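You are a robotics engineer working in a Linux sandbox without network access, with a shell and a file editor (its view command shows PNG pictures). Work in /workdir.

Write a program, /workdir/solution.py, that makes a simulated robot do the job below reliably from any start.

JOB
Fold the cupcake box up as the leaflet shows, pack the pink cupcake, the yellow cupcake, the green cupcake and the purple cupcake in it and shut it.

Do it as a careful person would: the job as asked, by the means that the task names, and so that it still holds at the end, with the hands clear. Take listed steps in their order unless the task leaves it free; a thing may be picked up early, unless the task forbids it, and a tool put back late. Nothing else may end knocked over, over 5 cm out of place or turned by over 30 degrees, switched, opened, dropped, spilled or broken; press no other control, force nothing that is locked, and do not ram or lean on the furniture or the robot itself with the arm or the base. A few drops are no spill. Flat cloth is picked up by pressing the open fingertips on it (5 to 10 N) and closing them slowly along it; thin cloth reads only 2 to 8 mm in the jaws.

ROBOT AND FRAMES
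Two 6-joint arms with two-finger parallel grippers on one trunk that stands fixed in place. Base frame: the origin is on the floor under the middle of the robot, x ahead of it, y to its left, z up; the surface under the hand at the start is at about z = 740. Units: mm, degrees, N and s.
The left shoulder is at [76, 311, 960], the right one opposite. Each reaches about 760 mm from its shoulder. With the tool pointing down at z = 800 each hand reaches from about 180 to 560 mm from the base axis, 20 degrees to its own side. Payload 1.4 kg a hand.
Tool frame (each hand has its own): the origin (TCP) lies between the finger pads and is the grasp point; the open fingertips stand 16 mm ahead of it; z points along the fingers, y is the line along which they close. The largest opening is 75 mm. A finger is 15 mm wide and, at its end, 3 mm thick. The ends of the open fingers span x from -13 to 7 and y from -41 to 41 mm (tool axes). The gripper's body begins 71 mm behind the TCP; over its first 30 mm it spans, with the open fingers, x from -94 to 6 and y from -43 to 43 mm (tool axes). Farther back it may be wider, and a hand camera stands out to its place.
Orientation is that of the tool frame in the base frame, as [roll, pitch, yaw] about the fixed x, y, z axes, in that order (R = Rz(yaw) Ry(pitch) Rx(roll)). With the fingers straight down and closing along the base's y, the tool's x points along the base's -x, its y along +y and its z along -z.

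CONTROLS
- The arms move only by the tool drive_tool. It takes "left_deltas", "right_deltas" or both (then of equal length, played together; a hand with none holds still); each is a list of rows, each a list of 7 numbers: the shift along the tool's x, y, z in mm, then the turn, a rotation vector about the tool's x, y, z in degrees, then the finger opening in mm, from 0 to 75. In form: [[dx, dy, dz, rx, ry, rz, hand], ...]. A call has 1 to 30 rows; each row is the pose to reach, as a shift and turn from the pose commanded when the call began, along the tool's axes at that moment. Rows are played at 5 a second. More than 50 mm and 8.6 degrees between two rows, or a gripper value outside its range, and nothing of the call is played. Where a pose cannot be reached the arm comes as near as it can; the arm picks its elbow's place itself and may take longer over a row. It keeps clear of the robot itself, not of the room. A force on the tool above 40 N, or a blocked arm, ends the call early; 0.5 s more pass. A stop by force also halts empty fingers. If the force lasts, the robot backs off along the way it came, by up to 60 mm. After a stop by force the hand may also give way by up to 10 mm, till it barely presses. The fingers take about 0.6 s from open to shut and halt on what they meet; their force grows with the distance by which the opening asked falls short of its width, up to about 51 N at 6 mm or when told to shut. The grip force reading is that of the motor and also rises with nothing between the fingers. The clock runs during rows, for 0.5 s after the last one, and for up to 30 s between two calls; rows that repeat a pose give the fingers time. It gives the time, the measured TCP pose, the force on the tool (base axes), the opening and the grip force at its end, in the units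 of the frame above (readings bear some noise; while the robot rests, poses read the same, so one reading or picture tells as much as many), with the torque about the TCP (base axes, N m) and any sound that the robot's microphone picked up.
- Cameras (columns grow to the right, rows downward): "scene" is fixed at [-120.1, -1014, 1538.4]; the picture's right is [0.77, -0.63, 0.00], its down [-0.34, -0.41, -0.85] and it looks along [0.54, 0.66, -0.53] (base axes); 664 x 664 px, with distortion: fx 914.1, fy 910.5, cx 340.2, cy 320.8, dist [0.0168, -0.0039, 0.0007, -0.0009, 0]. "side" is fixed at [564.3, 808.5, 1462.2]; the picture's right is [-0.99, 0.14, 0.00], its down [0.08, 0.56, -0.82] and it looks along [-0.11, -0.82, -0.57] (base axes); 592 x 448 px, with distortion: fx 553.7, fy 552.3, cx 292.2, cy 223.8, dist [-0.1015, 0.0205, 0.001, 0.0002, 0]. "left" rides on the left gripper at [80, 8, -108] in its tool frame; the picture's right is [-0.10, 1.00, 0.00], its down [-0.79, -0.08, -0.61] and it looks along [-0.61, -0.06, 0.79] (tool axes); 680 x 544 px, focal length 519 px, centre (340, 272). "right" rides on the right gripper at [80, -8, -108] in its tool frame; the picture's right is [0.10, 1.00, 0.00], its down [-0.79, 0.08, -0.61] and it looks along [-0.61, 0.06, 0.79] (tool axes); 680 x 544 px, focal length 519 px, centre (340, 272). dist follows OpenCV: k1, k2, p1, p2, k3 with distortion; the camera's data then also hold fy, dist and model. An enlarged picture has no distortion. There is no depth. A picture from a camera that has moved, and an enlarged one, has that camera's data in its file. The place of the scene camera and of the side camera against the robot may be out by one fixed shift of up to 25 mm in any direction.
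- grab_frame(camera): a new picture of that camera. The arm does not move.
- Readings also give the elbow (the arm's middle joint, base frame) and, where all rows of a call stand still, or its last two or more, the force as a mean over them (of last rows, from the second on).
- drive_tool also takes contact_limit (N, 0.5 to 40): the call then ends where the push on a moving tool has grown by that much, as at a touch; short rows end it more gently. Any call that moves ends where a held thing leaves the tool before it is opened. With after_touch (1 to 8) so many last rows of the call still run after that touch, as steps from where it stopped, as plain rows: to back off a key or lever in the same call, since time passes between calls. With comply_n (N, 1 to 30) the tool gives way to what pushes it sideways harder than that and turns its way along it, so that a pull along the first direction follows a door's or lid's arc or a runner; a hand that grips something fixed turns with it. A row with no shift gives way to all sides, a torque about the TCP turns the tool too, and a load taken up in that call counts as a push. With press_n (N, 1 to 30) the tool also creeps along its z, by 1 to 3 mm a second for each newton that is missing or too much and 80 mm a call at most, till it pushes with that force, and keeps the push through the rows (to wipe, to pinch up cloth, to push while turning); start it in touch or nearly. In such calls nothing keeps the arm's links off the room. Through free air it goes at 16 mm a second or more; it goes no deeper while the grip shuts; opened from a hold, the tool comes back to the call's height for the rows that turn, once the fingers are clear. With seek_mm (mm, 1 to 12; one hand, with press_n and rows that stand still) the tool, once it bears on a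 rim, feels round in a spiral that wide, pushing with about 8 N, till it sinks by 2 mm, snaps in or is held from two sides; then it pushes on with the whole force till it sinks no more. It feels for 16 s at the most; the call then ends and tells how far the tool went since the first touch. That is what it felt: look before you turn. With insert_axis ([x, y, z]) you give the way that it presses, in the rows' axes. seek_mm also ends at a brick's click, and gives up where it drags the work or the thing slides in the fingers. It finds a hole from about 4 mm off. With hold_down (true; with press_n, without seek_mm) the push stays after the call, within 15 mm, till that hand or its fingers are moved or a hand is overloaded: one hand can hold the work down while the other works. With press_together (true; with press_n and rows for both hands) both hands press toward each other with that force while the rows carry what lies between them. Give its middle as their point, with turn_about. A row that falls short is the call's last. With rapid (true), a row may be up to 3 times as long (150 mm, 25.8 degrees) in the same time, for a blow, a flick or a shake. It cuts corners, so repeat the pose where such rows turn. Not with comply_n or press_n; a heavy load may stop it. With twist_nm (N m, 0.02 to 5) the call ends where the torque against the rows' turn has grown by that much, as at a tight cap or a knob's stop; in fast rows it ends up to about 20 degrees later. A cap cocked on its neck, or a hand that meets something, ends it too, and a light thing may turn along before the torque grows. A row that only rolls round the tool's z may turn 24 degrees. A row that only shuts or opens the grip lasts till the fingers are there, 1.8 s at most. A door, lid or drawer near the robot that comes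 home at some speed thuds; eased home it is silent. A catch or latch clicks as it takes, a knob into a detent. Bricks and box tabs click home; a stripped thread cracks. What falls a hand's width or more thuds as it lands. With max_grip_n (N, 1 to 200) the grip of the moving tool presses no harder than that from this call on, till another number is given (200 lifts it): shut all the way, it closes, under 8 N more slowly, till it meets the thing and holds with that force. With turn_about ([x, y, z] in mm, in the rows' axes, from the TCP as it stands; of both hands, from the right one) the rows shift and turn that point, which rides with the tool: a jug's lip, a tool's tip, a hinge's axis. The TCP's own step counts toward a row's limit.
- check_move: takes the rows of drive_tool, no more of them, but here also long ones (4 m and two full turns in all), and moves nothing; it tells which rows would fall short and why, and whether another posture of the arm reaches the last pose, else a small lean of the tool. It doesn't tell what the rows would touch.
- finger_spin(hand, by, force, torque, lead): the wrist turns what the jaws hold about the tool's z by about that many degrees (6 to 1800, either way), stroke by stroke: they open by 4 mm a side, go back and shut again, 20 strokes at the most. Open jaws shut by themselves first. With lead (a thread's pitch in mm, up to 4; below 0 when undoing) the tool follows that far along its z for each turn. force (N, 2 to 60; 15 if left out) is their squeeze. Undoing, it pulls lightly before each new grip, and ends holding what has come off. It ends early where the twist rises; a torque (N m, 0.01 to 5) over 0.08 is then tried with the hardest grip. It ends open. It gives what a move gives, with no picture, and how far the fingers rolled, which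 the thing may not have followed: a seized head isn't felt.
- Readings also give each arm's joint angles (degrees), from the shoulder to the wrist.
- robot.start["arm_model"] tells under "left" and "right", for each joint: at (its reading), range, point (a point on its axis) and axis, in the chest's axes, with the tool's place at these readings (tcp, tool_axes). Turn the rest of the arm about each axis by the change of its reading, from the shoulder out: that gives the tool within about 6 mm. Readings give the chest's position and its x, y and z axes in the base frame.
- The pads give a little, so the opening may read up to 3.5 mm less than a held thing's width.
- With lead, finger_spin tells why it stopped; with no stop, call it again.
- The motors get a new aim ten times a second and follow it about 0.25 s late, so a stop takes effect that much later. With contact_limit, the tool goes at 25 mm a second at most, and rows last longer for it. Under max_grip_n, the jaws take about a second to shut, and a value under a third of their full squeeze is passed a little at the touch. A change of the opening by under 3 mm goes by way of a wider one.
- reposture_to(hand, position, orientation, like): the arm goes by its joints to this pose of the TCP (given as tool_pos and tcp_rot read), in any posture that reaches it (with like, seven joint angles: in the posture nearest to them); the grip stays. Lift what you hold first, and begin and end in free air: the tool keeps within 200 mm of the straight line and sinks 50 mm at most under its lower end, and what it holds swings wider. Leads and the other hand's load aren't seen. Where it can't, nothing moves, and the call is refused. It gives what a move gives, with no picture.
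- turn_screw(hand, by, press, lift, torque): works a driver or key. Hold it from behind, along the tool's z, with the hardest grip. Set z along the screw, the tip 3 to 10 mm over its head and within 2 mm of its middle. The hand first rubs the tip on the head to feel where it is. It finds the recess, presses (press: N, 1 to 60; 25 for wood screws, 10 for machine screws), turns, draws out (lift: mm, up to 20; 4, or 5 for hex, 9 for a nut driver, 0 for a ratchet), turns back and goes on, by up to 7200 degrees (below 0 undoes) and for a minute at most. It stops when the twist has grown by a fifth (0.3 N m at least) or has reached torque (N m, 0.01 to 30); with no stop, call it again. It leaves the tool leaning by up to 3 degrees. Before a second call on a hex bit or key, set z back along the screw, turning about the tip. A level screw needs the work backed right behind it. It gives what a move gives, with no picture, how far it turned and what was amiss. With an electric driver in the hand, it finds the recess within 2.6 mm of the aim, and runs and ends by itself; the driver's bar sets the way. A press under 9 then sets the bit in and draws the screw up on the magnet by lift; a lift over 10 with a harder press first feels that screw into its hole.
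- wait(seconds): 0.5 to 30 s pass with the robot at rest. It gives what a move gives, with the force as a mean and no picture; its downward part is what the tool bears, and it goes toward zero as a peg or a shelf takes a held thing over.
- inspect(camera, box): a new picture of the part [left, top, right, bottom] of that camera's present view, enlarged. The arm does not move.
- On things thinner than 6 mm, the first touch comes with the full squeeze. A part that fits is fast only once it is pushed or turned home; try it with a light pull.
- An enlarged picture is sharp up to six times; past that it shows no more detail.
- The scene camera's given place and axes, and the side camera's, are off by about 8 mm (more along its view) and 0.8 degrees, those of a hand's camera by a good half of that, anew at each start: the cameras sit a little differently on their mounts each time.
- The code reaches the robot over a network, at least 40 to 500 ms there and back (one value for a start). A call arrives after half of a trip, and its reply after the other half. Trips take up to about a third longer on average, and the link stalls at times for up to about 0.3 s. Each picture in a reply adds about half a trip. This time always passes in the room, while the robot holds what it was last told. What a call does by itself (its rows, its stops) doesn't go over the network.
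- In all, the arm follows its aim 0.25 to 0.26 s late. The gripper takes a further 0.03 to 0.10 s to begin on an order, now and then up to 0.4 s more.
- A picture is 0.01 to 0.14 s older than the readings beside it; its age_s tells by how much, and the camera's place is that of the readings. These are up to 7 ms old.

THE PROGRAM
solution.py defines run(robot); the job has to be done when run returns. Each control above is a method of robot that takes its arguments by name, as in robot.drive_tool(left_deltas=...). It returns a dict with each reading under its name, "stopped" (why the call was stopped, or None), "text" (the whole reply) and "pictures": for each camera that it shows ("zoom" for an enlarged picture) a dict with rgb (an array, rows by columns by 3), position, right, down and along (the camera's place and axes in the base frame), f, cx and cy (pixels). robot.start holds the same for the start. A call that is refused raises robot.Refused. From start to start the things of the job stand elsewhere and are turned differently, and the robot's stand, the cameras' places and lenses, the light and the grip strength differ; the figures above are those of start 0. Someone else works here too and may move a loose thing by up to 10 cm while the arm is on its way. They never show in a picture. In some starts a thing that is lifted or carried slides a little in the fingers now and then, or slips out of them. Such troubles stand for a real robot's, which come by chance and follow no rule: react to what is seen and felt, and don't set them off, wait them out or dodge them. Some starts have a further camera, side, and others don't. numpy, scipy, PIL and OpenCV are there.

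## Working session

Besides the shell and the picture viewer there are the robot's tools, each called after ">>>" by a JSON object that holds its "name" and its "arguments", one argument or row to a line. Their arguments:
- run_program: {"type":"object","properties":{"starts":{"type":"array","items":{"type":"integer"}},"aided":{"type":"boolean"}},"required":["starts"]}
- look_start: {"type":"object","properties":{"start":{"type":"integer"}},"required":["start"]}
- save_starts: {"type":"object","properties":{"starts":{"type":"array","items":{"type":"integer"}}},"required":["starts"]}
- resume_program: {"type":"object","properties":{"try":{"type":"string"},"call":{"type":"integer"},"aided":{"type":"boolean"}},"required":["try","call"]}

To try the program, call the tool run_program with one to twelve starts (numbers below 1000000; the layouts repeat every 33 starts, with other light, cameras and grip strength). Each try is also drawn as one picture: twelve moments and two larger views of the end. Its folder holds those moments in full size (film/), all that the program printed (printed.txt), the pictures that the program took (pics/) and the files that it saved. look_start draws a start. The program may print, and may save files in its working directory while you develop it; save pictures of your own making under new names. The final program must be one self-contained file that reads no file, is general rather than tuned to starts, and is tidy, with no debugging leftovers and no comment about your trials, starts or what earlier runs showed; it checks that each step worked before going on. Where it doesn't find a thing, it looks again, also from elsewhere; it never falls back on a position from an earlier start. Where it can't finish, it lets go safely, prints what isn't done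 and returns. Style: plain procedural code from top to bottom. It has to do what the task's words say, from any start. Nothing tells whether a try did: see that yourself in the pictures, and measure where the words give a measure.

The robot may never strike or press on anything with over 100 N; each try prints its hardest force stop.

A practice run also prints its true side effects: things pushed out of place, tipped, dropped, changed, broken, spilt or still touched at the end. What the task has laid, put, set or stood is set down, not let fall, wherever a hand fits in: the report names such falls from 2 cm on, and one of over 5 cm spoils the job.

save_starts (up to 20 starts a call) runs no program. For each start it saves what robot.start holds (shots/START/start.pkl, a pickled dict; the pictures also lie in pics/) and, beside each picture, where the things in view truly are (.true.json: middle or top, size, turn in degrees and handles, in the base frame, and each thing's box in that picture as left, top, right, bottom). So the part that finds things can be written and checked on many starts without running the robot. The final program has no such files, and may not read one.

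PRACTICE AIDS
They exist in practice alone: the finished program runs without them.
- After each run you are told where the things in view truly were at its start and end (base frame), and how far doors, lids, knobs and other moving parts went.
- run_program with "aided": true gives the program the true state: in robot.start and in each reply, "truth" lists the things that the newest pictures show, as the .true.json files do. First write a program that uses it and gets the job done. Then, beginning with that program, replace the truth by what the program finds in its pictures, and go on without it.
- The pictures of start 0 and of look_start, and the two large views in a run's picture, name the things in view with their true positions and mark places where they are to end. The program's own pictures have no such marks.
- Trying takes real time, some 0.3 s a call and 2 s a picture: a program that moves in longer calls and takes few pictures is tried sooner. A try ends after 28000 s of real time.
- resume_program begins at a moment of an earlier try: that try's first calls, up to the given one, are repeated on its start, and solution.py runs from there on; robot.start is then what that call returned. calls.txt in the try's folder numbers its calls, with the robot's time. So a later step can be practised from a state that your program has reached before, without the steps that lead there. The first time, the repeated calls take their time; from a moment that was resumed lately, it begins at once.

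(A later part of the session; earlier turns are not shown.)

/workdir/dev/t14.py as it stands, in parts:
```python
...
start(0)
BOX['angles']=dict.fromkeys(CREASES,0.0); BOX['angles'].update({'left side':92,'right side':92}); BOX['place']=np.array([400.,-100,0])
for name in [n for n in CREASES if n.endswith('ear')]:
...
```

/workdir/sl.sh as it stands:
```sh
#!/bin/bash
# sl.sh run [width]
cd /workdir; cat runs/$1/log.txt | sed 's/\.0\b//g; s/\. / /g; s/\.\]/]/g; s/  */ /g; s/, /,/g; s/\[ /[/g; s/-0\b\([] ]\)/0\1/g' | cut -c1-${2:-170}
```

```bash
cd /workdir; cat > dev/sq.py <<'E'
import sys,re,subprocess,glob
for run in sys.argv[1:]:
  for d in sorted(glob.glob('runs/%s_start*'%run)):
    L=subprocess.run(['./sl.sh',d[5:],'300'],capture_output=True,text=True).stdout.split('\n')
    cur=None
    for i,l in enumerate(L):
        if l.startswith('=='): cur=l if 'squeeze' in l else None
        if cur and l.startswith('work') and L[i-1].startswith('near') and ('172' in cur or 'wing' in cur or '155' not in cur) and 'side' in cur:
            n=re.search(r'near t\d+ (\w) \[(.*?)\] e \[(.*?)\]',L[i-1]); w=re.search(r'\[(.*?)\] e \[(.*?)\] F \[(.*?)\] (w\d+)(.*)',l)
            s=1 if 'right side' in cur else -1
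            f=lambda t:[int(x)*k for x,k in zip(t.split(),(s,1,1))]
            print(d[8:],cur[18:-6].replace(' side',''),n[1],'near',f(n[2])[0],f(n[3]),'work',f(w[1])[0],f(w[2]),w[4],re.findall(r'[lr]s=\d+',w[5]),re.findall(r'[lr]s=\d+',L[i+1]))
E
python dev/sq.py 088 089
```

```text
_start0 right',172 r near 52 [2, -3, -2] work 34 [3, -1, 8] w27 ['rs=146'] ['rs=90']
_start0 left',172 r near 57 [2, -4, -3] work 36 [4, -3, 7] w27 ['ls=144'] ['ls=89']
_start11 right',172 r near 60 [4, -5, -2] work 43 [3, -6, 3] w24 ['rs=144'] ['rs=86']
_start11 right',172 r near 58 [4, -3, -2] work 31 [2, -4, 8] w29 ['rs=148'] ['rs=91']
_start11 left',172 r near 51 [2, -5, -2] work 32 [2, -3, 8] w28 ['ls=146'] ['ls=90']
_start14 right',172 r near 57 [3, 5, -2] work 37 [8, 4, 7] w25 ['rs=146'] ['rs=90']
_start14 left',172 r near 55 [3, -4, -3] work 34 [6, -2, 8] w28 ['ls=147'] ['ls=90']
_start2 left',172 r near 58 [5, 5, -4] work 43 [16, 6, -1] w27 ['ls=142'] ['ls=84']
_start2 left',172 r near 57 [6, 6, -4] work 43 [16, 6, -1] w29 ['ls=143'] ['ls=85']
_start2 left',172 r near 55 [4, 5, -4] work 39 [11, 5, 1] w29 ['ls=146'] ['ls=88']
_start2 left',172 r near 56 [4, 5, -4] work 35 [8, 5, 3] w29 ['ls=148'] ['ls=89']
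_start2 right',172 r near 57 [3, 5, -5] work 47 [15, 6, -1] w24 ['rs=136'] ['rs=81']
_start2 right',172 r near 56 [4, 7, -5] work 42 [16, 6, 0] w27 ['rs=140'] ['rs=83']
_start2 right',172) r near 56 [4, 5, -3] work 42 [11, 5, 0] w29 ['rs=142'] ['rs=84']
_start2 right',172) r near 54 [3, 5, -3] work 40 [8, 4, 0] w29 ['rs=145'] ['rs=87']
_start2 right',172) r near 54 [3, 5, -4] work 37 [8, 4, 2] w29 ['rs=147'] ['rs=88']
_start3 right',172 r near 53 [3, -1, -2] work 31 [1, 1, 8] w28 ['rs=146'] ['rs=90']
_start3 left',172 r near 55 [3, 6, -4] work 31 [6, 4, 6] w27 ['ls=146'] ['ls=90']
_start4 right',172 r near 51 [1, -6, -3] work 28 [2, -2, 8] w28 ['rs=147'] ['rs=92']
_start4 left',172 r near 58 [4, -4, -4] work 32 [3, -4, 6] w28 ['ls=145'] []
_start5 left',172 l near 66 [4, -6, -5] work 43 [2, -5, 3] w23 ['ls=142'] ['ls=86']
_start5 left',172 l near 59 [1, -7, -5] work 34 [0, -3, 4] w28 ['ls=147'] []
_start5 right',172 r near 61 [6, 1, -2] work 37 [9, 3, 7] w24 ['rs=145'] ['rs=89']
_start0 right',172 r near 50 [2, -3, -2] work 27 [3, -2, 10] w29 ['rs=147'] ['rs=95']
_start0 left',172 r near 64 [4, -4, -3] work 40 [12, -3, 5] w19 ['ls=143'] ['ls=88']
_start1 left',172 l near 55 [-1, -2, -2] work 44 [8, 0, 1] w25 ['ls=139'] ['ls=82']
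_start1 right',172 r near 75 [2, -1, -1] work 46 [3, -2, -1] w22 ['rs=136'] ['rs=81']
_start1 left',172 r near 61 [8, -6, -4] work 47 [18, -7, 0] w28 ['ls=138'] ['ls=82']
_start1 left',172 r near 59 [6, -6, -3] work 48 [19, -7, 0] w28 ['ls=137'] ['ls=82']
_start1 left',172 r near 58 [5, -5, -3] work 49 [14, -6, -1] w28 ['ls=136'] ['ls=82']
_start1 left',172 r near 60 [7, -4, -3] work 48 [19, -6, 0] w28 ['ls=138'] ['ls=82']
_start1 left',172 r near 58 [6, 7, -4] work 49 [20, 6, 0] w28 ['ls=138'] ['ls=83']
_start1 left',172) r near 59 [7, 7, -4] work 48 [19, 7, 0] w28 ['ls=141'] ['ls=83']
_start1 left',172) r near 59 [6, 5, -4] work 47 [19, 5, 0] w28 ['ls=142'] ['ls=84']
_start1 left',172) r near 58 [5, 8, -4] work 40 [12, 6, 2] w29 ['ls=146'] ['ls=88']
_start1 right',172) r near 62 [8, 7, -4] work 48 [19, 7, 0] w27 ['rs=138'] ['rs=82']
_start1 right',172) r near 59 [6, 6, -4] work 46 [18, 8, 0] w28 ['rs=138'] ['rs=82']
_start1 right',172) r near 60 [7, 7, -4] work 44 [16, 7, 0] w29 ['rs=142'] ['rs=84']
_start1 right',172) r near 61 [7, 5, -4] work 43 [15, 6, 0] w29 ['rs=144'] ['rs=85']
_start14 right',172 r near 57 [2, 0, -2] work 38 [1, 1, 5] w27 ['rs=145'] ['rs=88']
_start14 left',172 r near 60 [5, -7, -4] work 48 [11, -7, -1] w23 ['ls=137'] ['ls=80']
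_start14 left',172 r near 60 [6, -7, -3] work 47 [12, -6, -1] w25 ['ls=138'] ['ls=81']
_start14 left',172 r near 57 [4, -5, -3] work 42 [10, -6, 1] w26 ['ls=142'] ['ls=85']
_start14 left',172 r near 55 [5, -4, -4] work 38 [13, -5, 2] w28 ['ls=144'] ['ls=87']
_start14 left',172) r near 55 [5, -4, -4] work 30 [4, -4, 7] w28 ['ls=147'] ['ls=90']
_start16 right',172 r near 54 [2, -5, -3] work 43 [5, -3, 0] w26 ['rs=143'] ['rs=85']
_start16 right',172 r near 51 [1, -5, -4] work 37 [6, -3, 3] w28 ['rs=145'] ['rs=88']
_start16 left',172 r near 62 [9, -5, -4] work 40 [12, -6, 2] w26 ['ls=143'] ['ls=86']
_start16 left',172 r near 57 [6, -3, -3] work 32 [5, -6, 5] w29 ['ls=146'] ['ls=87']
_start18 right',172 r near 51 [2, -5, -3] work 29 [3, -3, 8] w29 ['rs=146'] ['rs=91']
_start18 left',172 r near 60 [5, -5, -4] work 36 [7, -4, 6] w25 ['ls=144'] ['ls=88']
_start4 left',172 l near 57 [3, -4, -3] work 32 [2, -3, 9] w29 ['ls=146'] ['ls=86']
_start4 left',172 l near 58 [4, -5, -3] work 29 [-1, -3, 5] w29 ['ls=156'] ['ls=97']
_start4 right',172) r near 50 [0, -6, -3] work 30 [2, -2, 7] w28 ['rs=147'] ['rs=89']
_start7 right',172 r near 52 [2, 1, -2] work 37 [4, 1, 5] w28 ['rs=145'] ['rs=88']
_start7 left',172 r near 60 [4, 3, -2] work 44 [12, 4, 3] w27 ['ls=143'] ['ls=86']
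_start7 left',172 r near 60 [7, 4, -4] work 36 [6, 3, 7] w28 ['ls=146'] ['ls=90']
_start9 right',172 l near 57 [4, 3, -4] work 33 [5, 3, 7] w28 ['rs=146'] ['rs=90']
_start9 left',172 l near 56 [4, -4, -3] work 32 [4, -3, 9] w28 ['ls=146'] ['ls=90']
```

```bash
cd /workdir; ./sl.sh 089_start16 240 | sed -n '/== roll_task/,$p' | grep -v "^ place\|carried" | head -60
```

```text
== roll_task () t1375
 way right [0] margin 16
near t1386 r [78 -36 36] e [-2 -2 1] F [0 1 0] w40 
take t1388 r [78 -34 37] e [1 0 2] F [-1 0 -2] w2 box(414,-121,742,-46 t0) rs=92 
work t1391 r [78 -38 36] e [-2 2 1] F [-1 -2 -1] w2 box(334,-189,742,-15 t0) gr(568,207,761 t0) pu(599,178,761 t0) 
left t1392 r [77 -61 79] e [-5 -1 -2] F [0 0 1] w40 box(334,-189,741,-15 t0) rs=88 
look n41 c538 t1399 
 way right [0] margin 16
near t1409 r [79 -34 39] e [1 0 4] F [0 0 -1] w40 
take t1410 r [78 -34 38] e [3 0 3] F [-2 1 -4] w2 rs=92 
work t1413 r [79 -33 39] e [-1 -1 4] F [3 1 0] w2 box(331,0,742,1 t0) 
left t1415 r [80 -51 79] e [-1 0 -2] F [1 -1 1] w40 box(331,0,741,1 t0) rs=88 
look n42 c550 t1422 
 way right [3,66] margin 11
hold t1436 l [-29 32 5] e [-2 0 -2] F [0 -3 -18] w0 
 felt -2.2
near t1448 r [0 -173 7] e [0 -3 -1] F [0 3 0] w0 box(331,-1,741,1 t0) 
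work t1453 r [1 -60 35] e [-1 1 1] F [1 -1 -2] w60 l [-29 32 5] e [-2 0 -2] F [0 -2 -16] w0 F=90 T=82 I=11 
left t1453 r [1 -60 35] e [-1 1 1] F [1 -1 -2] w60 
 ODD ['stopped in row 24 (right hand): the held thing left the tool; the commanded pose is now the measured one']
TROUBLE an arm was held up: stopped in row 24 (right hand): the held thing left the tool; the commanded pose is now the measured one
state t1466 l [-84 283 287] e [0 0 0] F [0 0 1] w75 r [-1 -65 10] e [0 0 0] F [0 0 -1] w46 box(331,1,742,1 t0) F=81 T=29 I=100 lfe=89 
anchor t1470 l [-84 270 287] e [0 0 0] F [0 0 -1] w75 box(331,14,741,1 t0) F=51 T=35 I=55 
anchor t1477 r [-99 -235 342] e [0 0 1] F [-1 0 0] w75 
look n43 c571 t1477 
== roll_task () t1477
 way right [0] margin 16
near t1493 r [82 -34 37] e [0 -1 2] F [2 1 0] w40 
take t1495 r [77 -32 37] e [1 0 2] F [0 0 -3] w2 box(332,14,742,1 t0) rs=92 
work t1498 r [78 -38 36] e [-1 4 1] F [0 -2 -2] w2 box(371,-110,742,1 t1) 
left t1499 r [80 -62 78] e [-2 -1 -4] F [0 1 0] w40 box(371,-110,741,1 t0) rs=88 
look n44 c583 t1506 
 way right [5,148] margin 11
hold t1520 l [2 42 0] e [-1 2 -4] F [1 -1 -16] w0 
near t1529 r [2 -76 50] e [1 -2 0] F [0 1 -1] w75 
work t1532 r [-5 -69 29] e [-6 -5 -9] F [1 -1 -1] w63 l [2 42 0] e [-1 2 -4] F [0 -2 -17] w0 T=47 
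left t1532 r [-5 -69 29] e [-6 -5 -9] F [1 -1 -1] w63 
alone t1546 r [-10 -78 30] e [-1 34 10] F [0 1 -8] w49 box(375,-59,753,4 t8) rfe=116 F=49 B=8 T=16 I=106 lfe=103 
alone t1548 r [-8 -81 29] e [2 35 7] F [1 -2 -3] w49 box(377,-69,752,3 t8) 
alone t1551 r [-9 -87 12] e [-6 1 -4] F [0 -1 1] w51 box(372,-98,744,3 t2) rfe=92 F=54 B=4 T=35 I=85 lfe=91 
alone t1555 r [-6 -77 89] e [-2 -1 -4] F [0 0 1] w75 box(375,-91,741,2 t0) rfe=90 F=51 T=33 I=59 
look n45 c601 t1560 
== roll_task () t1560
 way right [3,108] margin 12
hold t1580 l [-1 23 4] e [-3 2 -3] F [1 -3 -16] w0 
near t1588 r [3 -74 49] e [1 -2 -1] F [0 1 0] w75 
work t1591 r [0 -69 29] e [-2 -6 -7] F [0 0 -1] w60 l [-1 22 4] e [-3 1 -3] F [1 -3 -17] w0 T=45 
left t1591 r [0 -69 29] e [-2 -6 -7] F [0 0 -1] w60 
alone t1605 r [-3 -75 31] e [4 30 13] F [1 1 -7] w50 box(381,-47,754,3 t9) rs=90 rfe=106 B=9 T=13 I=108 lfe=119 ye(497,232,761 t0) 
alone t1607 r [-2 -77 31] e [6 34 10] F [0 -1 -4] w50 box(382,-55,753,3 t8) F=54 
alone t1610 r [-3 -87 11] e [-4 3 -3] F [0 0 0] w51 box(377,-76,745,1 t3) rfe=92 B=4 T=33 I=87 lfe=91 
alone t1614 r [-5 -84 89] e [-2 -1 -3] F [1 0 -1] w75 box(379,-64,741,2 t0) rs=88 rfe=90 F=52 T=29 I=62 
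look n46 c619 T~33(29) t1618 
== roll_task () t1618
 way left [8] margin 16
near t1635 l [81 38 36] e [0 2 1] F [1 -1 0] w40 
take t1636 l [74 39 37] e [2 1 2] F [-1 0 -2] w2 box(384,-64,742,1 t0) rs=92 
work t1638 l [74 38 37] e [2 1 2] F [-2 1 -3] w2 box(339,-79,741,1 t0) 
left t1640 l [75 54 80] e [0 -2 -2] F [0 1 0] w40 rs=88 
look n47 c629 T~33(29) t1644 
```

```bash
cd /workdir; cat src/b_box.py
```

```text
# ---------------------------------------------------------------- the box

CARD = 3.0


def box_panels():
    """Each panel's parent, a point of its crease, the way out from the crease and its outline, as it lies flat."""
    def symmetric(half):
        return half + [(-x, y) for x, y in half[::-1]]

    panels = {
        "base": (None, (0, 0), X, symmetric([(76.5, -81.5), (76.5, 81.5)])),
        "front": ("base", (0, -81.5), -Y, symmetric([(74.1, -134.7), (74.1, -81.5)])),
        "rim": ("front", (0, -134.7), -Y, symmetric([(74.1, -141.4), (74.1, -134.7)])),
        "inner": ("rim", (0, -141.4), -Y, symmetric([(24, -193.7), (26, -196.7), (58, -196.7), (60, -193.7),
                                                     (71.2, -193.7), (74.1, -141.4)])),
        "back": ("base", (0, 81.5), Y, symmetric([(74.1, 81.5), (74.1, 134.8)])),
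        "lid": ("back", (0, 134.8), Y, symmetric([(72, 134.8), (72, 288)])),
        "flap": ("lid", (0, 288), Y, symmetric([(67.8, 288), (55.9, 333.5)]))}
    ear = [(80, 78), (128.1, 78), (128.1, 119), (118.3, 138.7), (80, 138.7)]
    wing = [(72, 140.8), (82, 143.2), (91, 149.4), (99.6, 159.2), (108.2, 172), (117.5, 190), (117.5, 264), (72, 282)]
    for name, s in (("right", 1), ("left", -1)):
        def mirrored(outline, t=1):
            return [(s * x, t * y) for x, y in outline][::s * t]

        panels[name + " side"] = ("base", (s * 76.5, 0), s * X, mirrored([(76.5, -78), (130, -78), (130, 78), (76.5, 78)]))
        panels[name + " front ear"] = (name + " side", (s * 104, -78), -Y, mirrored(ear, -1))
        panels[name + " back ear"] = (name + " side", (s * 104, 78), Y, mirrored(ear))
        panels[name + " wing"] = ("lid", (s * 72, 227), s * X, mirrored(wing))
    return {name: {"parent": parent, "crease": np.array([*point, CARD / 2]), "out": out, "axis": np.cross(out, UP),
                   "outline": np.array([(x, y, CARD / 2) for x, y in outline])}
            for name, (parent, point, out, outline) in panels.items()}


PANELS = box_panels()
CREASES = [name for name in PANELS if name != "base"]
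SIDES, WINGS, EARS = ([name for name in CREASES if name.endswith(kind)] for kind in ("side", "wing", "ear"))


def place_pose(place):
    """The pose of the box's base for a place (x, y, turn) on the table."""
    return pose(rot(UP * place[2]), [place[0], place[1], TABLE_Z])


def folded(name, angles):
    """The pose that takes a panel from lying flat to where these crease angles put it."""
    panel = PANELS[name]
    if panel["parent"] is None:
        return np.eye(4)
    return folded(panel["parent"], angles) @ turn(panel["crease"], panel["axis"] * angles.get(name, 0.0))
```

```bash
cd /workdir; for d in runs/088_start* runs/089_start*; do echo "# ${d:5}"; ./sl.sh ${d:5} 240 | sed -n '/== roll_task/,/== rim_task/p' | grep "^work.* l \[.* r \[\|^work.* r \[.* l \[\|^alone" | head -4 | sed -E 's/ t[0-9]+//; s/F \[[^]]*\] //g; s/ [lr] \[[^]]*\] e \[[^]]*\] w0//; s/box\([^)]*\)//; s/\b(B|[lr]s|[lr][fb]e)=-?[0-9]+ //g' | tr '\n' '|' | cut -c1-260; echo; done
```

```text
# 088_start0
work l [1 -66 44] e [-1 3 7] w60 F=90 T=68 I=12 |alone l [9 -64 13] e [8 -2 -7] w42  T=98 I=42 |alone l [6 -82 17] e [7 -3 -5] w8  T=71 I=109 |alone l [6 -82 14] e [6 -2 -1] w9  T=75 I=106 |

# 088_start11
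work r [-1 -64 42] e [0 4 5] w61 F=90 T=70 I=12 |alone r [-7 -62 14] e [-7 0 -6] w42  T=98 I=42 |alone r [-7 -79 17] e [-6 0 -6] w9  T=66 I=114 |alone r [-7 -79 14] e [-6 0 -2] w9  T=78 I=102 |

# 088_start14
work l [-1 -66 43] e [1 5 5] w60 F=89 T=72 I=12 |alone l [6 -63 12] e [8 -2 -8] w42  T=97 I=43 |alone l [4 -80 14] e [8 -4 -9] w9  T=76 I=104 |alone l [4 -81 11] e [6 -3 -5] w9  T=78 I=102 |

# 088_start16

# 088_start2
work l [1 -63 40] e [0 3 3] w60 F=90 T=73 I=12 |alone l [7 -62 6] e [10 -5 -14] w42  F=88 T=96 I=44 |alone l [6 -81 11] e [9 -3 -12] w8  T=77 I=104 |alone l [6 -80 8] e [7 -2 -7] w8  |

# 088_start3
work r [2 -62 39] e [1 4 3] w60 F=89 T=77 I=12 |alone r [-3 -60 14] e [-6 -3 -5] w42  T=97 I=45 |alone r [0 -78 16] e [-6 1 -6] w8  T=69 I=111 |alone r [-1 -77 14] e [-4 1 -2] w9  T=76 I=105 |

# 088_start4
work l [-2 -64 42] e [-2 3 7] w60 I=13 T=71 F=90 |alone l [4 -65 9] e [7 -6 -11] w42  I=44 T=97 |alone l [1 -82 10] e [8 -3 -12] w8  I=110 T=71 |alone l [0 -82 10] e [5 -3 -6] w9  |

# 088_start5
work r [4 -61 38] e [2 0 2] w61 F=90 T=80 I=12 |alone r [0 -61 14] e [-3 -4 -4] w42  T=97 I=43 |alone r [2 -78 18] e [-3 0 -3] w8  T=78 I=102 |alone r [1 -78 15] e [-2 0 1] w9  |

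# 089_start0
work l [0 -64 41] e [-1 3 5] w58 F=90 T=71 I=18 |alone l [3 -64 9] e [4 -8 -10] w42  T=97 I=43 |alone l [-1 -82 14] e [4 -6 -9] w9  T=78 I=102 |alone l [-1 -82 10] e [3 -4 -6] w9  |

# 089_start1

# 089_start14
work r [2 -60 36] e [1 -1 2] w60 F=90 T=71 I=20 |alone r [-3 -61 14] e [-3 -5 -4] w42  F=88 T=97 I=44 gr(507,239,761 t0) |alone r [-3 -77 19] e [-2 -2 -2] w8  T=72 I=108 gr(510,244,761 t0) |alone r [-2 -77 15] e [-2 -2 1] w9  T=76 I=104 |

# 089_start16
work r [1 -60 35] e [-1 1 1] w60 F=90 T=82 I=11 |work r [-5 -69 29] e [-6 -5 -9] w63 T=47 |alone r [-10 -78 30] e [-1 34 10] w49  F=49 T=16 I=106 |alone r [-8 -81 29] e [2 35 7] w49  |

# 089_start18
work r [1 -61 39] e [0 0 3] w61 F=90 T=76 I=12 |alone r [-5 -60 12] e [-8 -5 -7] w42  T=98 I=43 |alone r [-3 -77 16] e [-8 -4 -7] w9  T=70 I=110 |alone r [-4 -78 11] e [-8 -3 -4] w9  T=73 I=107 |

# 089_start4
work l [-1 -64 44] e [-1 3 8] w60 I=14 T=68 F=90 |alone l [1 -65 9] e [7 -8 -11] w42  I=44 T=97 F=88 |alone l [-1 -82 11] e [7 -4 -11] w8  I=109 T=71 |alone l [-2 -82 9] e [5 -3 -7] w8  |

# 089_start7
work r [2 -65 40] e [1 2 4] w60 F=89 T=77 I=11 |work r [-1 -66 34] e [0 -1 -3] w60 F=77 T=80 I=29 |alone r [-3 -62 12] e [-3 -1 -6] w42  F=86 T=76 I=65 |alone r [-3 -77 18] e [-3 -1 -3] w8  F=90 T=71 I=110 |

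# 089_start9
work r [1 -61 37] e [1 4 1] w61 F=89 T=80 I=11 |alone r [-1 -60 14] e [-2 -1 -4] w42  T=97 I=43 |alone r [0 -77 18] e [1 2 -3] w9  T=74 I=107 |alone r [-1 -77 11] e [-2 0 -3] w9  |
```

```bash
cd /workdir; ./sl.sh 089_start7 200 | sed -n '/== roll_task/,/== rim_task/p' | grep -v "^ place\|carried" | tail -24; grep -n "left the tool" runs/0[5-8]*/log.txt | grep ODD | cut -c1-90 | head -20
```

```text
anchor t1387 l [-140 347 314] e [0 0 0] F [1 0 0] w75 box(397,-71,741,-1 t0) rs=88 F=50 T=56 I=20 
anchor t1393 r [-143 -222 342] e [0 -1 1] F [0 1 0] w75 
 fit q0.87 ['right front ear','left front ear'] moved 20
 fit q0.88 ['right front ear','left front ear'] moved 0
 fit q0.89 ['right front ear','left front ear'] moved 0
look n40 c541 T~41(56) I~34(20) lfe~81(90) t1415 
== roll_task () t1415
 way left [8] margin 16
near t1434 l [80 37 37] e [0 1 2] F [1 -1 0] w40 
take t1436 l [73 35 38] e [3 0 3] F [-2 0 -2] w2 box(402,-71,742,-1 t0) rs=92 
work t1437 l [73 35 38] e [2 1 3] F [-3 0 -2] w2 box(331,-80,742,0 t0) 
left t1439 l [75 53 79] e [1 0 -2] F [-1 2 0] w40 box(331,-80,741,0 t0) rs=88 
look n41 c553 T~41(55) I~34(20) lfe~80(90) t1446 
 way right [3,26] margin 12
hold t1459 l [-35 20 5] e [-5 2 -3] F [0 -2 -16] w0 
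near t1467 r [1 -75 51] e [2 -1 2] F [0 0 0] w75 
work t1470 r [-1 -66 34] e [0 -1 -3] F [1 0 -1] w60 l [-35 20 5] e [-5 2 -3] F [0 -3 -15] w0 F=77 T=80 I=29 
left t1470 r [-1 -66 34] e [0 -1 -3] F [1 0 -1] w60 
alone t1483 r [-3 -62 12] e [-3 -1 -6] F [0 1 -1] w42 box(331,-82,741,0 t0) rs=90 F=86 T=76 I=65 
alone t1485 r [-3 -77 18] e [-3 -1 -3] F [0 0 1] w8 box(330,-82,750,0 t1) F=90 T=71 I=110 
alone t1488 r [-3 -77 11] e [-3 -2 -3] F [0 -1 0] w9 box(330,-83,743,0 t1) T=72 I=108 
alone t1491 r [-1 -56 89] e [-2 -1 -3] F [0 0 1] w74 box(330,-84,741,0 t0) T=70 
look n42 c571 T~64(70) I~81(109) lfe~80(90) t1496 
== rim_task (-76,25) t1496
runs/082_start1/log.txt:83:   ODD ['stopped in row 10 (left hand): the held thing left the
runs/082_start5/log.txt:145:   ODD ['stopped in row 8 (right hand): the held thing left th
runs/083_start1/log.txt:134:   ODD ['stopped in row 4 (right hand): the held thing left th
runs/083_start11/log.txt:87:   ODD ['stopped in row 19 (right hand): the held thing left t
runs/083_start11/log.txt:104:   ODD ['stopped in row 19 (right hand): the held thing left 
runs/084_start1/log.txt:168:   ODD ['stopped in row 20 (right hand): the held thing left t
runs/089_start1/log.txt:195:   ODD ['stopped in row 20 (right hand): the held thing left t
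runs/089_start16/log.txt:303:   ODD ['stopped in row 24 (right hand): the held thing left 
runs/089_start7/log.txt:289:   ODD ['stopped in row 1 (right hand): the held thing left th
```

```bash
cd /workdir; tail -3 runs/089_start16/calls.txt | cut -c1-200; sed -n '556,566p' runs/089_start16/calls.txt | cut -c1-260; cat src/f_cake.py
```

```text
709 1896.3 s grab_frame
710 1896.6 s grab_frame
711 1896.9 s inspect
556 1444.0 s drive_tool
557 1445.9 s drive_tool
558 1448.2 s drive_tool
559 1453.4 s drive_tool
560 1456.3 s drive_tool
561 1459.6 s drive_tool
562 1465.9 s drive_tool
563 1467.6 s drive_tool
564 1469.3 s drive_tool
565 1470.2 s reposture_to
566 1475.7 s drive_tool


# ---------------------------------------------------------------- the cupcakes

SLOTS = [np.array([x, y, CARD]) for y in (39.0, -25.0) for x in (-32.0, 32.0)]
SLANTS = (0, 12, 24, 35, 44, 50, 53, 55)
RELEASE = 54.0
WORK = np.array([400.0, -100.0, TABLE_Z])  # about where both arms reach the box


def packed(colour):
    return np.abs(apply(inverse(place_pose(BOX["place"])), CAKES[colour])[:2]).max() < 66.0


def cake_centre(slant):
    """Where in the tool's frame a cupcake is held: nearer the tips if the hand must stretch for it."""
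    return np.array([-3.0, 0.0, 6.0] if slant < 40 else [-6.0, 0.0, 8.0])


def backed_off(T, distance, opening):
    """A grasp's pose some way back: above it or, for a wide open hand that stretches far, along its fingers."""
    return step(shift(distance * (-T[:3, 2] if opening == OPEN and T[2, 2] > -0.76 else UP)) @ T, opening)


def cake_motions(point, slant, opening):
    """Ways down to a cupcake that stands at the point, with the jaws level round its widest part."""
    motions = []
    for camera in map(heading, range(0, 360, 10)):
        T = tool(NO_FORCE, -camera * sin(slant) - UP * cos(slant), camera)
        T = shift(point + UP * (20.0 if slant < 40 else 25.0) - apply(T, cake_centre(slant))) @ T
        motions.append([[backed_off(T, distance, opening) for distance in (60.0, 30.0, 0.0)]])
    return motions


def best_grasp(hand, point, slant, opening, others):
    """The margin and the tool pose that suit a cupcake at the point best, between the box and the others."""
    B = place_pose(BOX["place"])
    motions = cake_motions(apply(inverse(B), point), slant, opening)
    gaps = clearance(motions, [box_state()], cakes=[apply(inverse(B), other) for other in others])
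    margins = np.minimum(ease(hand, stacked(motions), B, others)[0], 3.0 * gaps + 3.0)
    return margins.max(), B @ motions[margins.argmax()][0][-1][0]


def best_transfer(start, goal, others):
    """The margin, the hand and the slant for taking a cupcake from start to goal."""
    ways = [(min(best_grasp(hand, start, slant, OPEN, others)[0], best_grasp(hand, goal, slant, RELEASE, others)[0], 12.0), hand, slant)
            for hand in SIDE for slant in SLANTS]
    return max(ways, key=lambda way: way[0] - 0.05 * way[2])


def cake_route(hand, start, end, others):
    """Tool poses that carry a cupcake low over the table, rising only to pass the box and the other cupcakes."""
    a, b = joints_at(hand, start), joints_at(hand, end)
    tops = np.vstack([apply(place_pose(BOX["place"]) @ folded(name, BOX["angles"]), points) for name, (points, _) in EDGES.items()]
                     + [other + UP * 2.0 * CAKE for other in others])
    radii, poses = np.r_[RADII[:len(HULL) - 1], CAKE][:, None], []
    for share in np.linspace(0.0, 1.0, 2 + int(np.abs((b - a) * [4, 3, 2, 1, 1, 1]).max() / 8.0)):
        T = ARM[hand]["base"] @ chain(hand, a + (b - a) * share)[0]
        balls = apply(T, np.vstack([HULL[:-1], cake_centre(0)]))[:, None]
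        near = np.linalg.norm((tops - balls)[..., :2], axis=-1) < radii + 55.0
        poses.append(shift(UP * (np.where(near, tops[:, 2], TABLE_Z) + radii + 14.0 - balls[..., 2]).max()) @ T)
    return poses


def spot_cake(robot, colour):
    """Looks for a cupcake from the resting hands and the fixed cameras, and then with the hands aimed elsewhere."""
    for target in ([*CAKES.get(colour, X * 450.0)[:2], TABLE_Z], [450, 250, TABLE_Z], [450, -250, TABLE_Z], [600, 0, TABLE_Z], [300, 0, TABLE_Z]):
        for hand in SIDE:
            park(robot, hand, np.array(target, float))
        spot = find_cake([grab(robot, camera) for camera in CAMERAS], colour)
        if spot is not None:
            CAKES[colour] = spot
            return
    raise Trouble("the %s cupcake is not to be seen" % colour)


def cake_offset(robot, hand, colour):
    """How far a cupcake is from where it should be, as a hand's camera sees it; None if it does not.

    A camera that looks almost level tells only a small offset across its line of sight."""
    view = grab(robot, hand)
    spot = find_cake([view], colour)
    if spot is None:
        return None
    miss, sight = spot - CAKES[colour], unit(spot + UP * FROSTING_HEIGHT - view["C"][:3, 3])
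    if sight[2] < -0.65:
        return miss
    sideways = unit(np.cross(UP, sight))
    return sideways * (miss @ sideways) if np.linalg.norm(np.cross(miss, sight)) < 14.0 else None


def hover(robot, colour, goal, others):
    """Brings a hand over a cupcake till its camera shows it under the fingers. Returns the hand and its poses to pick and put."""
    for _ in range(4):
        margin, hand, slant = best_transfer(CAKES[colour], goal, others)
        log("   transfer", colour, CAKES[colour], goal, hand, slant, "margin %.0f" % margin)
        if margin < -5.5:
            raise Trouble("the %s cupcake is out of reach" % colour)
        pick = best_grasp(hand, CAKES[colour], slant, OPEN, others)[1]
        make_way(robot, OTHER[hand])
        travel(robot, hand, backed_off(pick, 60.0, OPEN))
        miss = cake_offset(robot, hand, colour); log("      miss", miss)
        if miss is not None and np.linalg.norm(miss) < 12.0:
            return hand, shift(miss) @ pick, best_grasp(hand, goal, slant, RELEASE, others)[1]
        spot_cake(robot, colour); log("      spotted", CAKES[colour])
    raise Trouble("the %s cupcake is not where it seems to be" % colour)


def set_down(robot, hand, put):
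    drive(robot, hand, [step(shift(UP * 15.0) @ put, 0.0)], 0.3)
    drive(robot, hand, [step(put, 0.0, -UP * 2.0)], 0.12, rest=2); say("down", hand)
    drive(robot, hand, [step(put, 0.0), step(put, RELEASE)], rest=3)
    drive(robot, hand, [step(shift(UP * 70.0) @ put, RELEASE)], 0.3, max_grip_n=200)


def transfer(robot, colour, goal):
    """Picks a cupcake up and sets it down at the goal."""
    others = [spot for other, spot in CAKES.items() if other != colour]
    hand, pick, put = hover(robot, colour, goal, others)
    drive(robot, hand, [backed_off(pick, 50.0, OPEN), step(pick, OPEN)], 0.3, rest=1); say("at", hand)
    drive(robot, hand, [step(pick, 0.0)], rest=8, max_grip_n=8); say("grip", hand)
    poses = cake_route(hand, pick, put, others)
    for part, pace in ((poses[:1], 0.3), (poses, 0.6)):
        if jaw_gap(hand) > 20.0:
            drive(robot, hand, [step(T, 0.0) for T in part], pace, rest=2); say("over", hand)
    if jaw_gap(hand) <= 20.0:
        let_go(robot)
        spot_cake(robot, colour); log("      spotted", CAKES[colour])
        raise Trouble("the %s cupcake is not in the hand" % colour)
    set_down(robot, hand, put)
    CAKES[colour] = goal
    miss = cake_offset(robot, hand, colour); log("      set, miss", miss)
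    if miss is None or np.linalg.norm(miss) > 15.0:
        spot_cake(robot, colour); log("      spotted", CAKES[colour])


def suits_packing(places):
    """Whether, at each place, the tray is near the cupcakes' arm and the lid on the far side from them."""
    middle = np.mean([spot for colour, spot in CAKES.items() if not packed(colour)], axis=0)
    hand = "left" if middle[1] > 0 else "right"
    towards = np.degrees(np.arctan2(middle[1] - places[:, 1], middle[0] - places[:, 0]))
    return (np.abs(wrap(towards - places[:, 2] + 90.0)) < 80.0) & (np.linalg.norm(places[:, :2] - shoulder(hand)[:2], axis=1) < 530.0)


def spot_aside(colour):
    """A free spot for a cupcake, easy to reach and far from where the box is folded; None if it stands well enough."""
    def merit(points):
        reach = np.min([np.linalg.norm(points[..., :2] - shoulder(hand)[:2], axis=-1) for hand in SIDE], axis=0)
        return np.linalg.norm((points - WORK)[..., :2], axis=-1).clip(max=460.0) - 1.5 * np.maximum(reach - 520.0, 0.0)

    here, others = CAKES[colour], [spot for other, spot in CAKES.items() if other != colour]
    spots = np.column_stack([MAP_POINTS[::5, ::5].reshape(-1, 2), np.full(MAP_POINTS[::5, ::5, 0].size, TABLE_Z)])
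    crowd = np.vstack([apply(place_pose(BOX["place"]), box_points(BOX["angles"])), *others])
    free = (map_value("table", spots) > 45.0) & (map_value("tall", spots) > 70.0) & (spots[:, 0] > 230.0) & (spots[:, 1] * (here[1] - WORK[1]) > 0)
    spots = spots[free & (np.linalg.norm((spots[:, None] - crowd)[..., :2], axis=-1).min(1) > 78.0) & (merit(spots) > merit(here) + 60.0)]
    pick = max(best_grasp(hand, here, slant, OPEN, others)[0] for hand in SIDE for slant in SLANTS)
    for spot in spots[np.argsort(0.05 * np.linalg.norm(spots - here, axis=1) - merit(spots))][:120:4]:
        if best_transfer(here, spot, others)[0] > min(3.0, pick - 1.0):
            return spot
    return None
```

```bash
cd /workdir; ./sl.sh 089_start7 200 | grep -B4 -A2 "^TROUBLE" | cut -c1-190; echo; ./sl.sh 089_start16 200 | grep -B9 -A12 "^TROUBLE the purple" | cut -c1-190; echo;  ./sl.sh 089_start4 200 | grep -B7 -A5 "^TROUBLE" | cut -c1-190
```

```text
near t1364 r [1 -178 8] e [0 -1 -1] F [1 0 1] w0 
work t1369 r [2 -65 40] e [1 2 4] F [0 0 -3] w60 l [-33 26 3] e [-4 -1 -4] F [-1 -3 -17] w0 F=89 T=77 I=11 
left t1369 r [2 -65 40] e [1 2 4] F [0 0 -3] w60 
 ODD ['stopped in row 1 (right hand): the held thing left the tool; the commanded pose is now the measured one']
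TROUBLE an arm was held up: stopped in row 1 (right hand): the held thing left the tool; the commanded pose is now the measured one
state t1383 l [-132 375 314] e [0 0 0] F [0 0 -1] w75 r [-7 -60 9] e [0 0 0] F [-1 -1 0] w44 box(402,-94,744,1 t0) rs=90 T=96 I=42 
anchor t1387 l [-140 347 314] e [0 0 0] F [1 0 0] w75 box(397,-71,741,-1 t0) rs=88 F=50 T=56 I=20 

down t171 l [-277 362 9] e [-1 -3 -1] F [0 0 -1] w41 ye(490,220,762 t1) 
 set,miss [-0.9 -0.2 0 ]
look n7 c87 t178 
aside purple [692.5 -6.3 740 ] [560 120 740]
 transfer purple [692.5 -6.3 740 ] [560 120 740] right 50 margin 1
 miss [0.8 -1.7 0 ]
at t191 r [33 435 52] e [0 15 37] F [0 5 -3] w75 
grip t198 r [32 422 18] e [-2 1 3] F [0 -1 0] w0 pu(716,9,761 t0) 
 spotted [701.7 1.5 740 ]
TROUBLE the purple cupcake is not in the hand
state t208 l [-502 282 367] e [2 -1 -2] F [0 1 0] w75 r [160 -76 373] e [-1 0 1] F [0 -2 -1] w75 
look n9 c105 t214 
aside purple [701.7 1.5 740 ] [640 100 740]
 transfer purple [701.7 1.5 740 ] [640 100 740] left 53 margin -1
 miss [-0.7 -1.2 0 ]
at t232 l [44 440 51] e [11 9 36] F [5 4 -4] w75 
grip t236 l [31 432 17] e [-1 1 2] F [1 1 0] w40 
over t238 l [29 430 26] e [-3 -1 -6] F [1 1 -1] w40 pu(712,11,773 t1) 
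over t242 l [-85 429 66] e [-1 -2 -10] F [-1 0 1] w40 pu(644,97,812 t1) 
down t246 l [-85 429 12] e [-1 -1 -4] F [3 4 -1] w40 pu(648,96,762 t0) 
 set,miss None
 spotted [634.7 89.5 740 ]

look n9 c121 t278 
MARK 1 call 121 t278 {'drive_tool': (72,102),'grab_frame': (39,43),'inspect': (10,11)} cpu 39
== lever_task ('right side',55) t278
 place [522 -220 166] -> [] 2.1s
 way right [0,52] margin 2
hold t298 l [108 -3 7] e [0 -3 -1] F [-6 3 -16] w0 box(533,-214,741,167 t0) 
 ODD ['stopped in row 24 (right hand): the arm was blocked (hand on something outside); the commanded pose is now the measured one']
TROUBLE an arm was held up: stopped in row 24 (right hand): the arm was blocked (hand on something outside); the commanded pose is now the measured one
state t313 l [105 2 14] e [0 0 0] F [1 0 0] w0 r [-137 -4 7] e [0 0 0] F [-3 0 0] w0 box(534,-216,742,167 t0) 
anchor t326 l [351 -423 375] e [-1 0 1] F [1 -1 -1] w75 box(515,-213,742,169 t0) 
anchor t336 r [193 161 321] e [1 1 0] F [1 -1 -1] w75 
 fit q0.81 ['right back ear'] moved 19
look n10 c146 t346 
```

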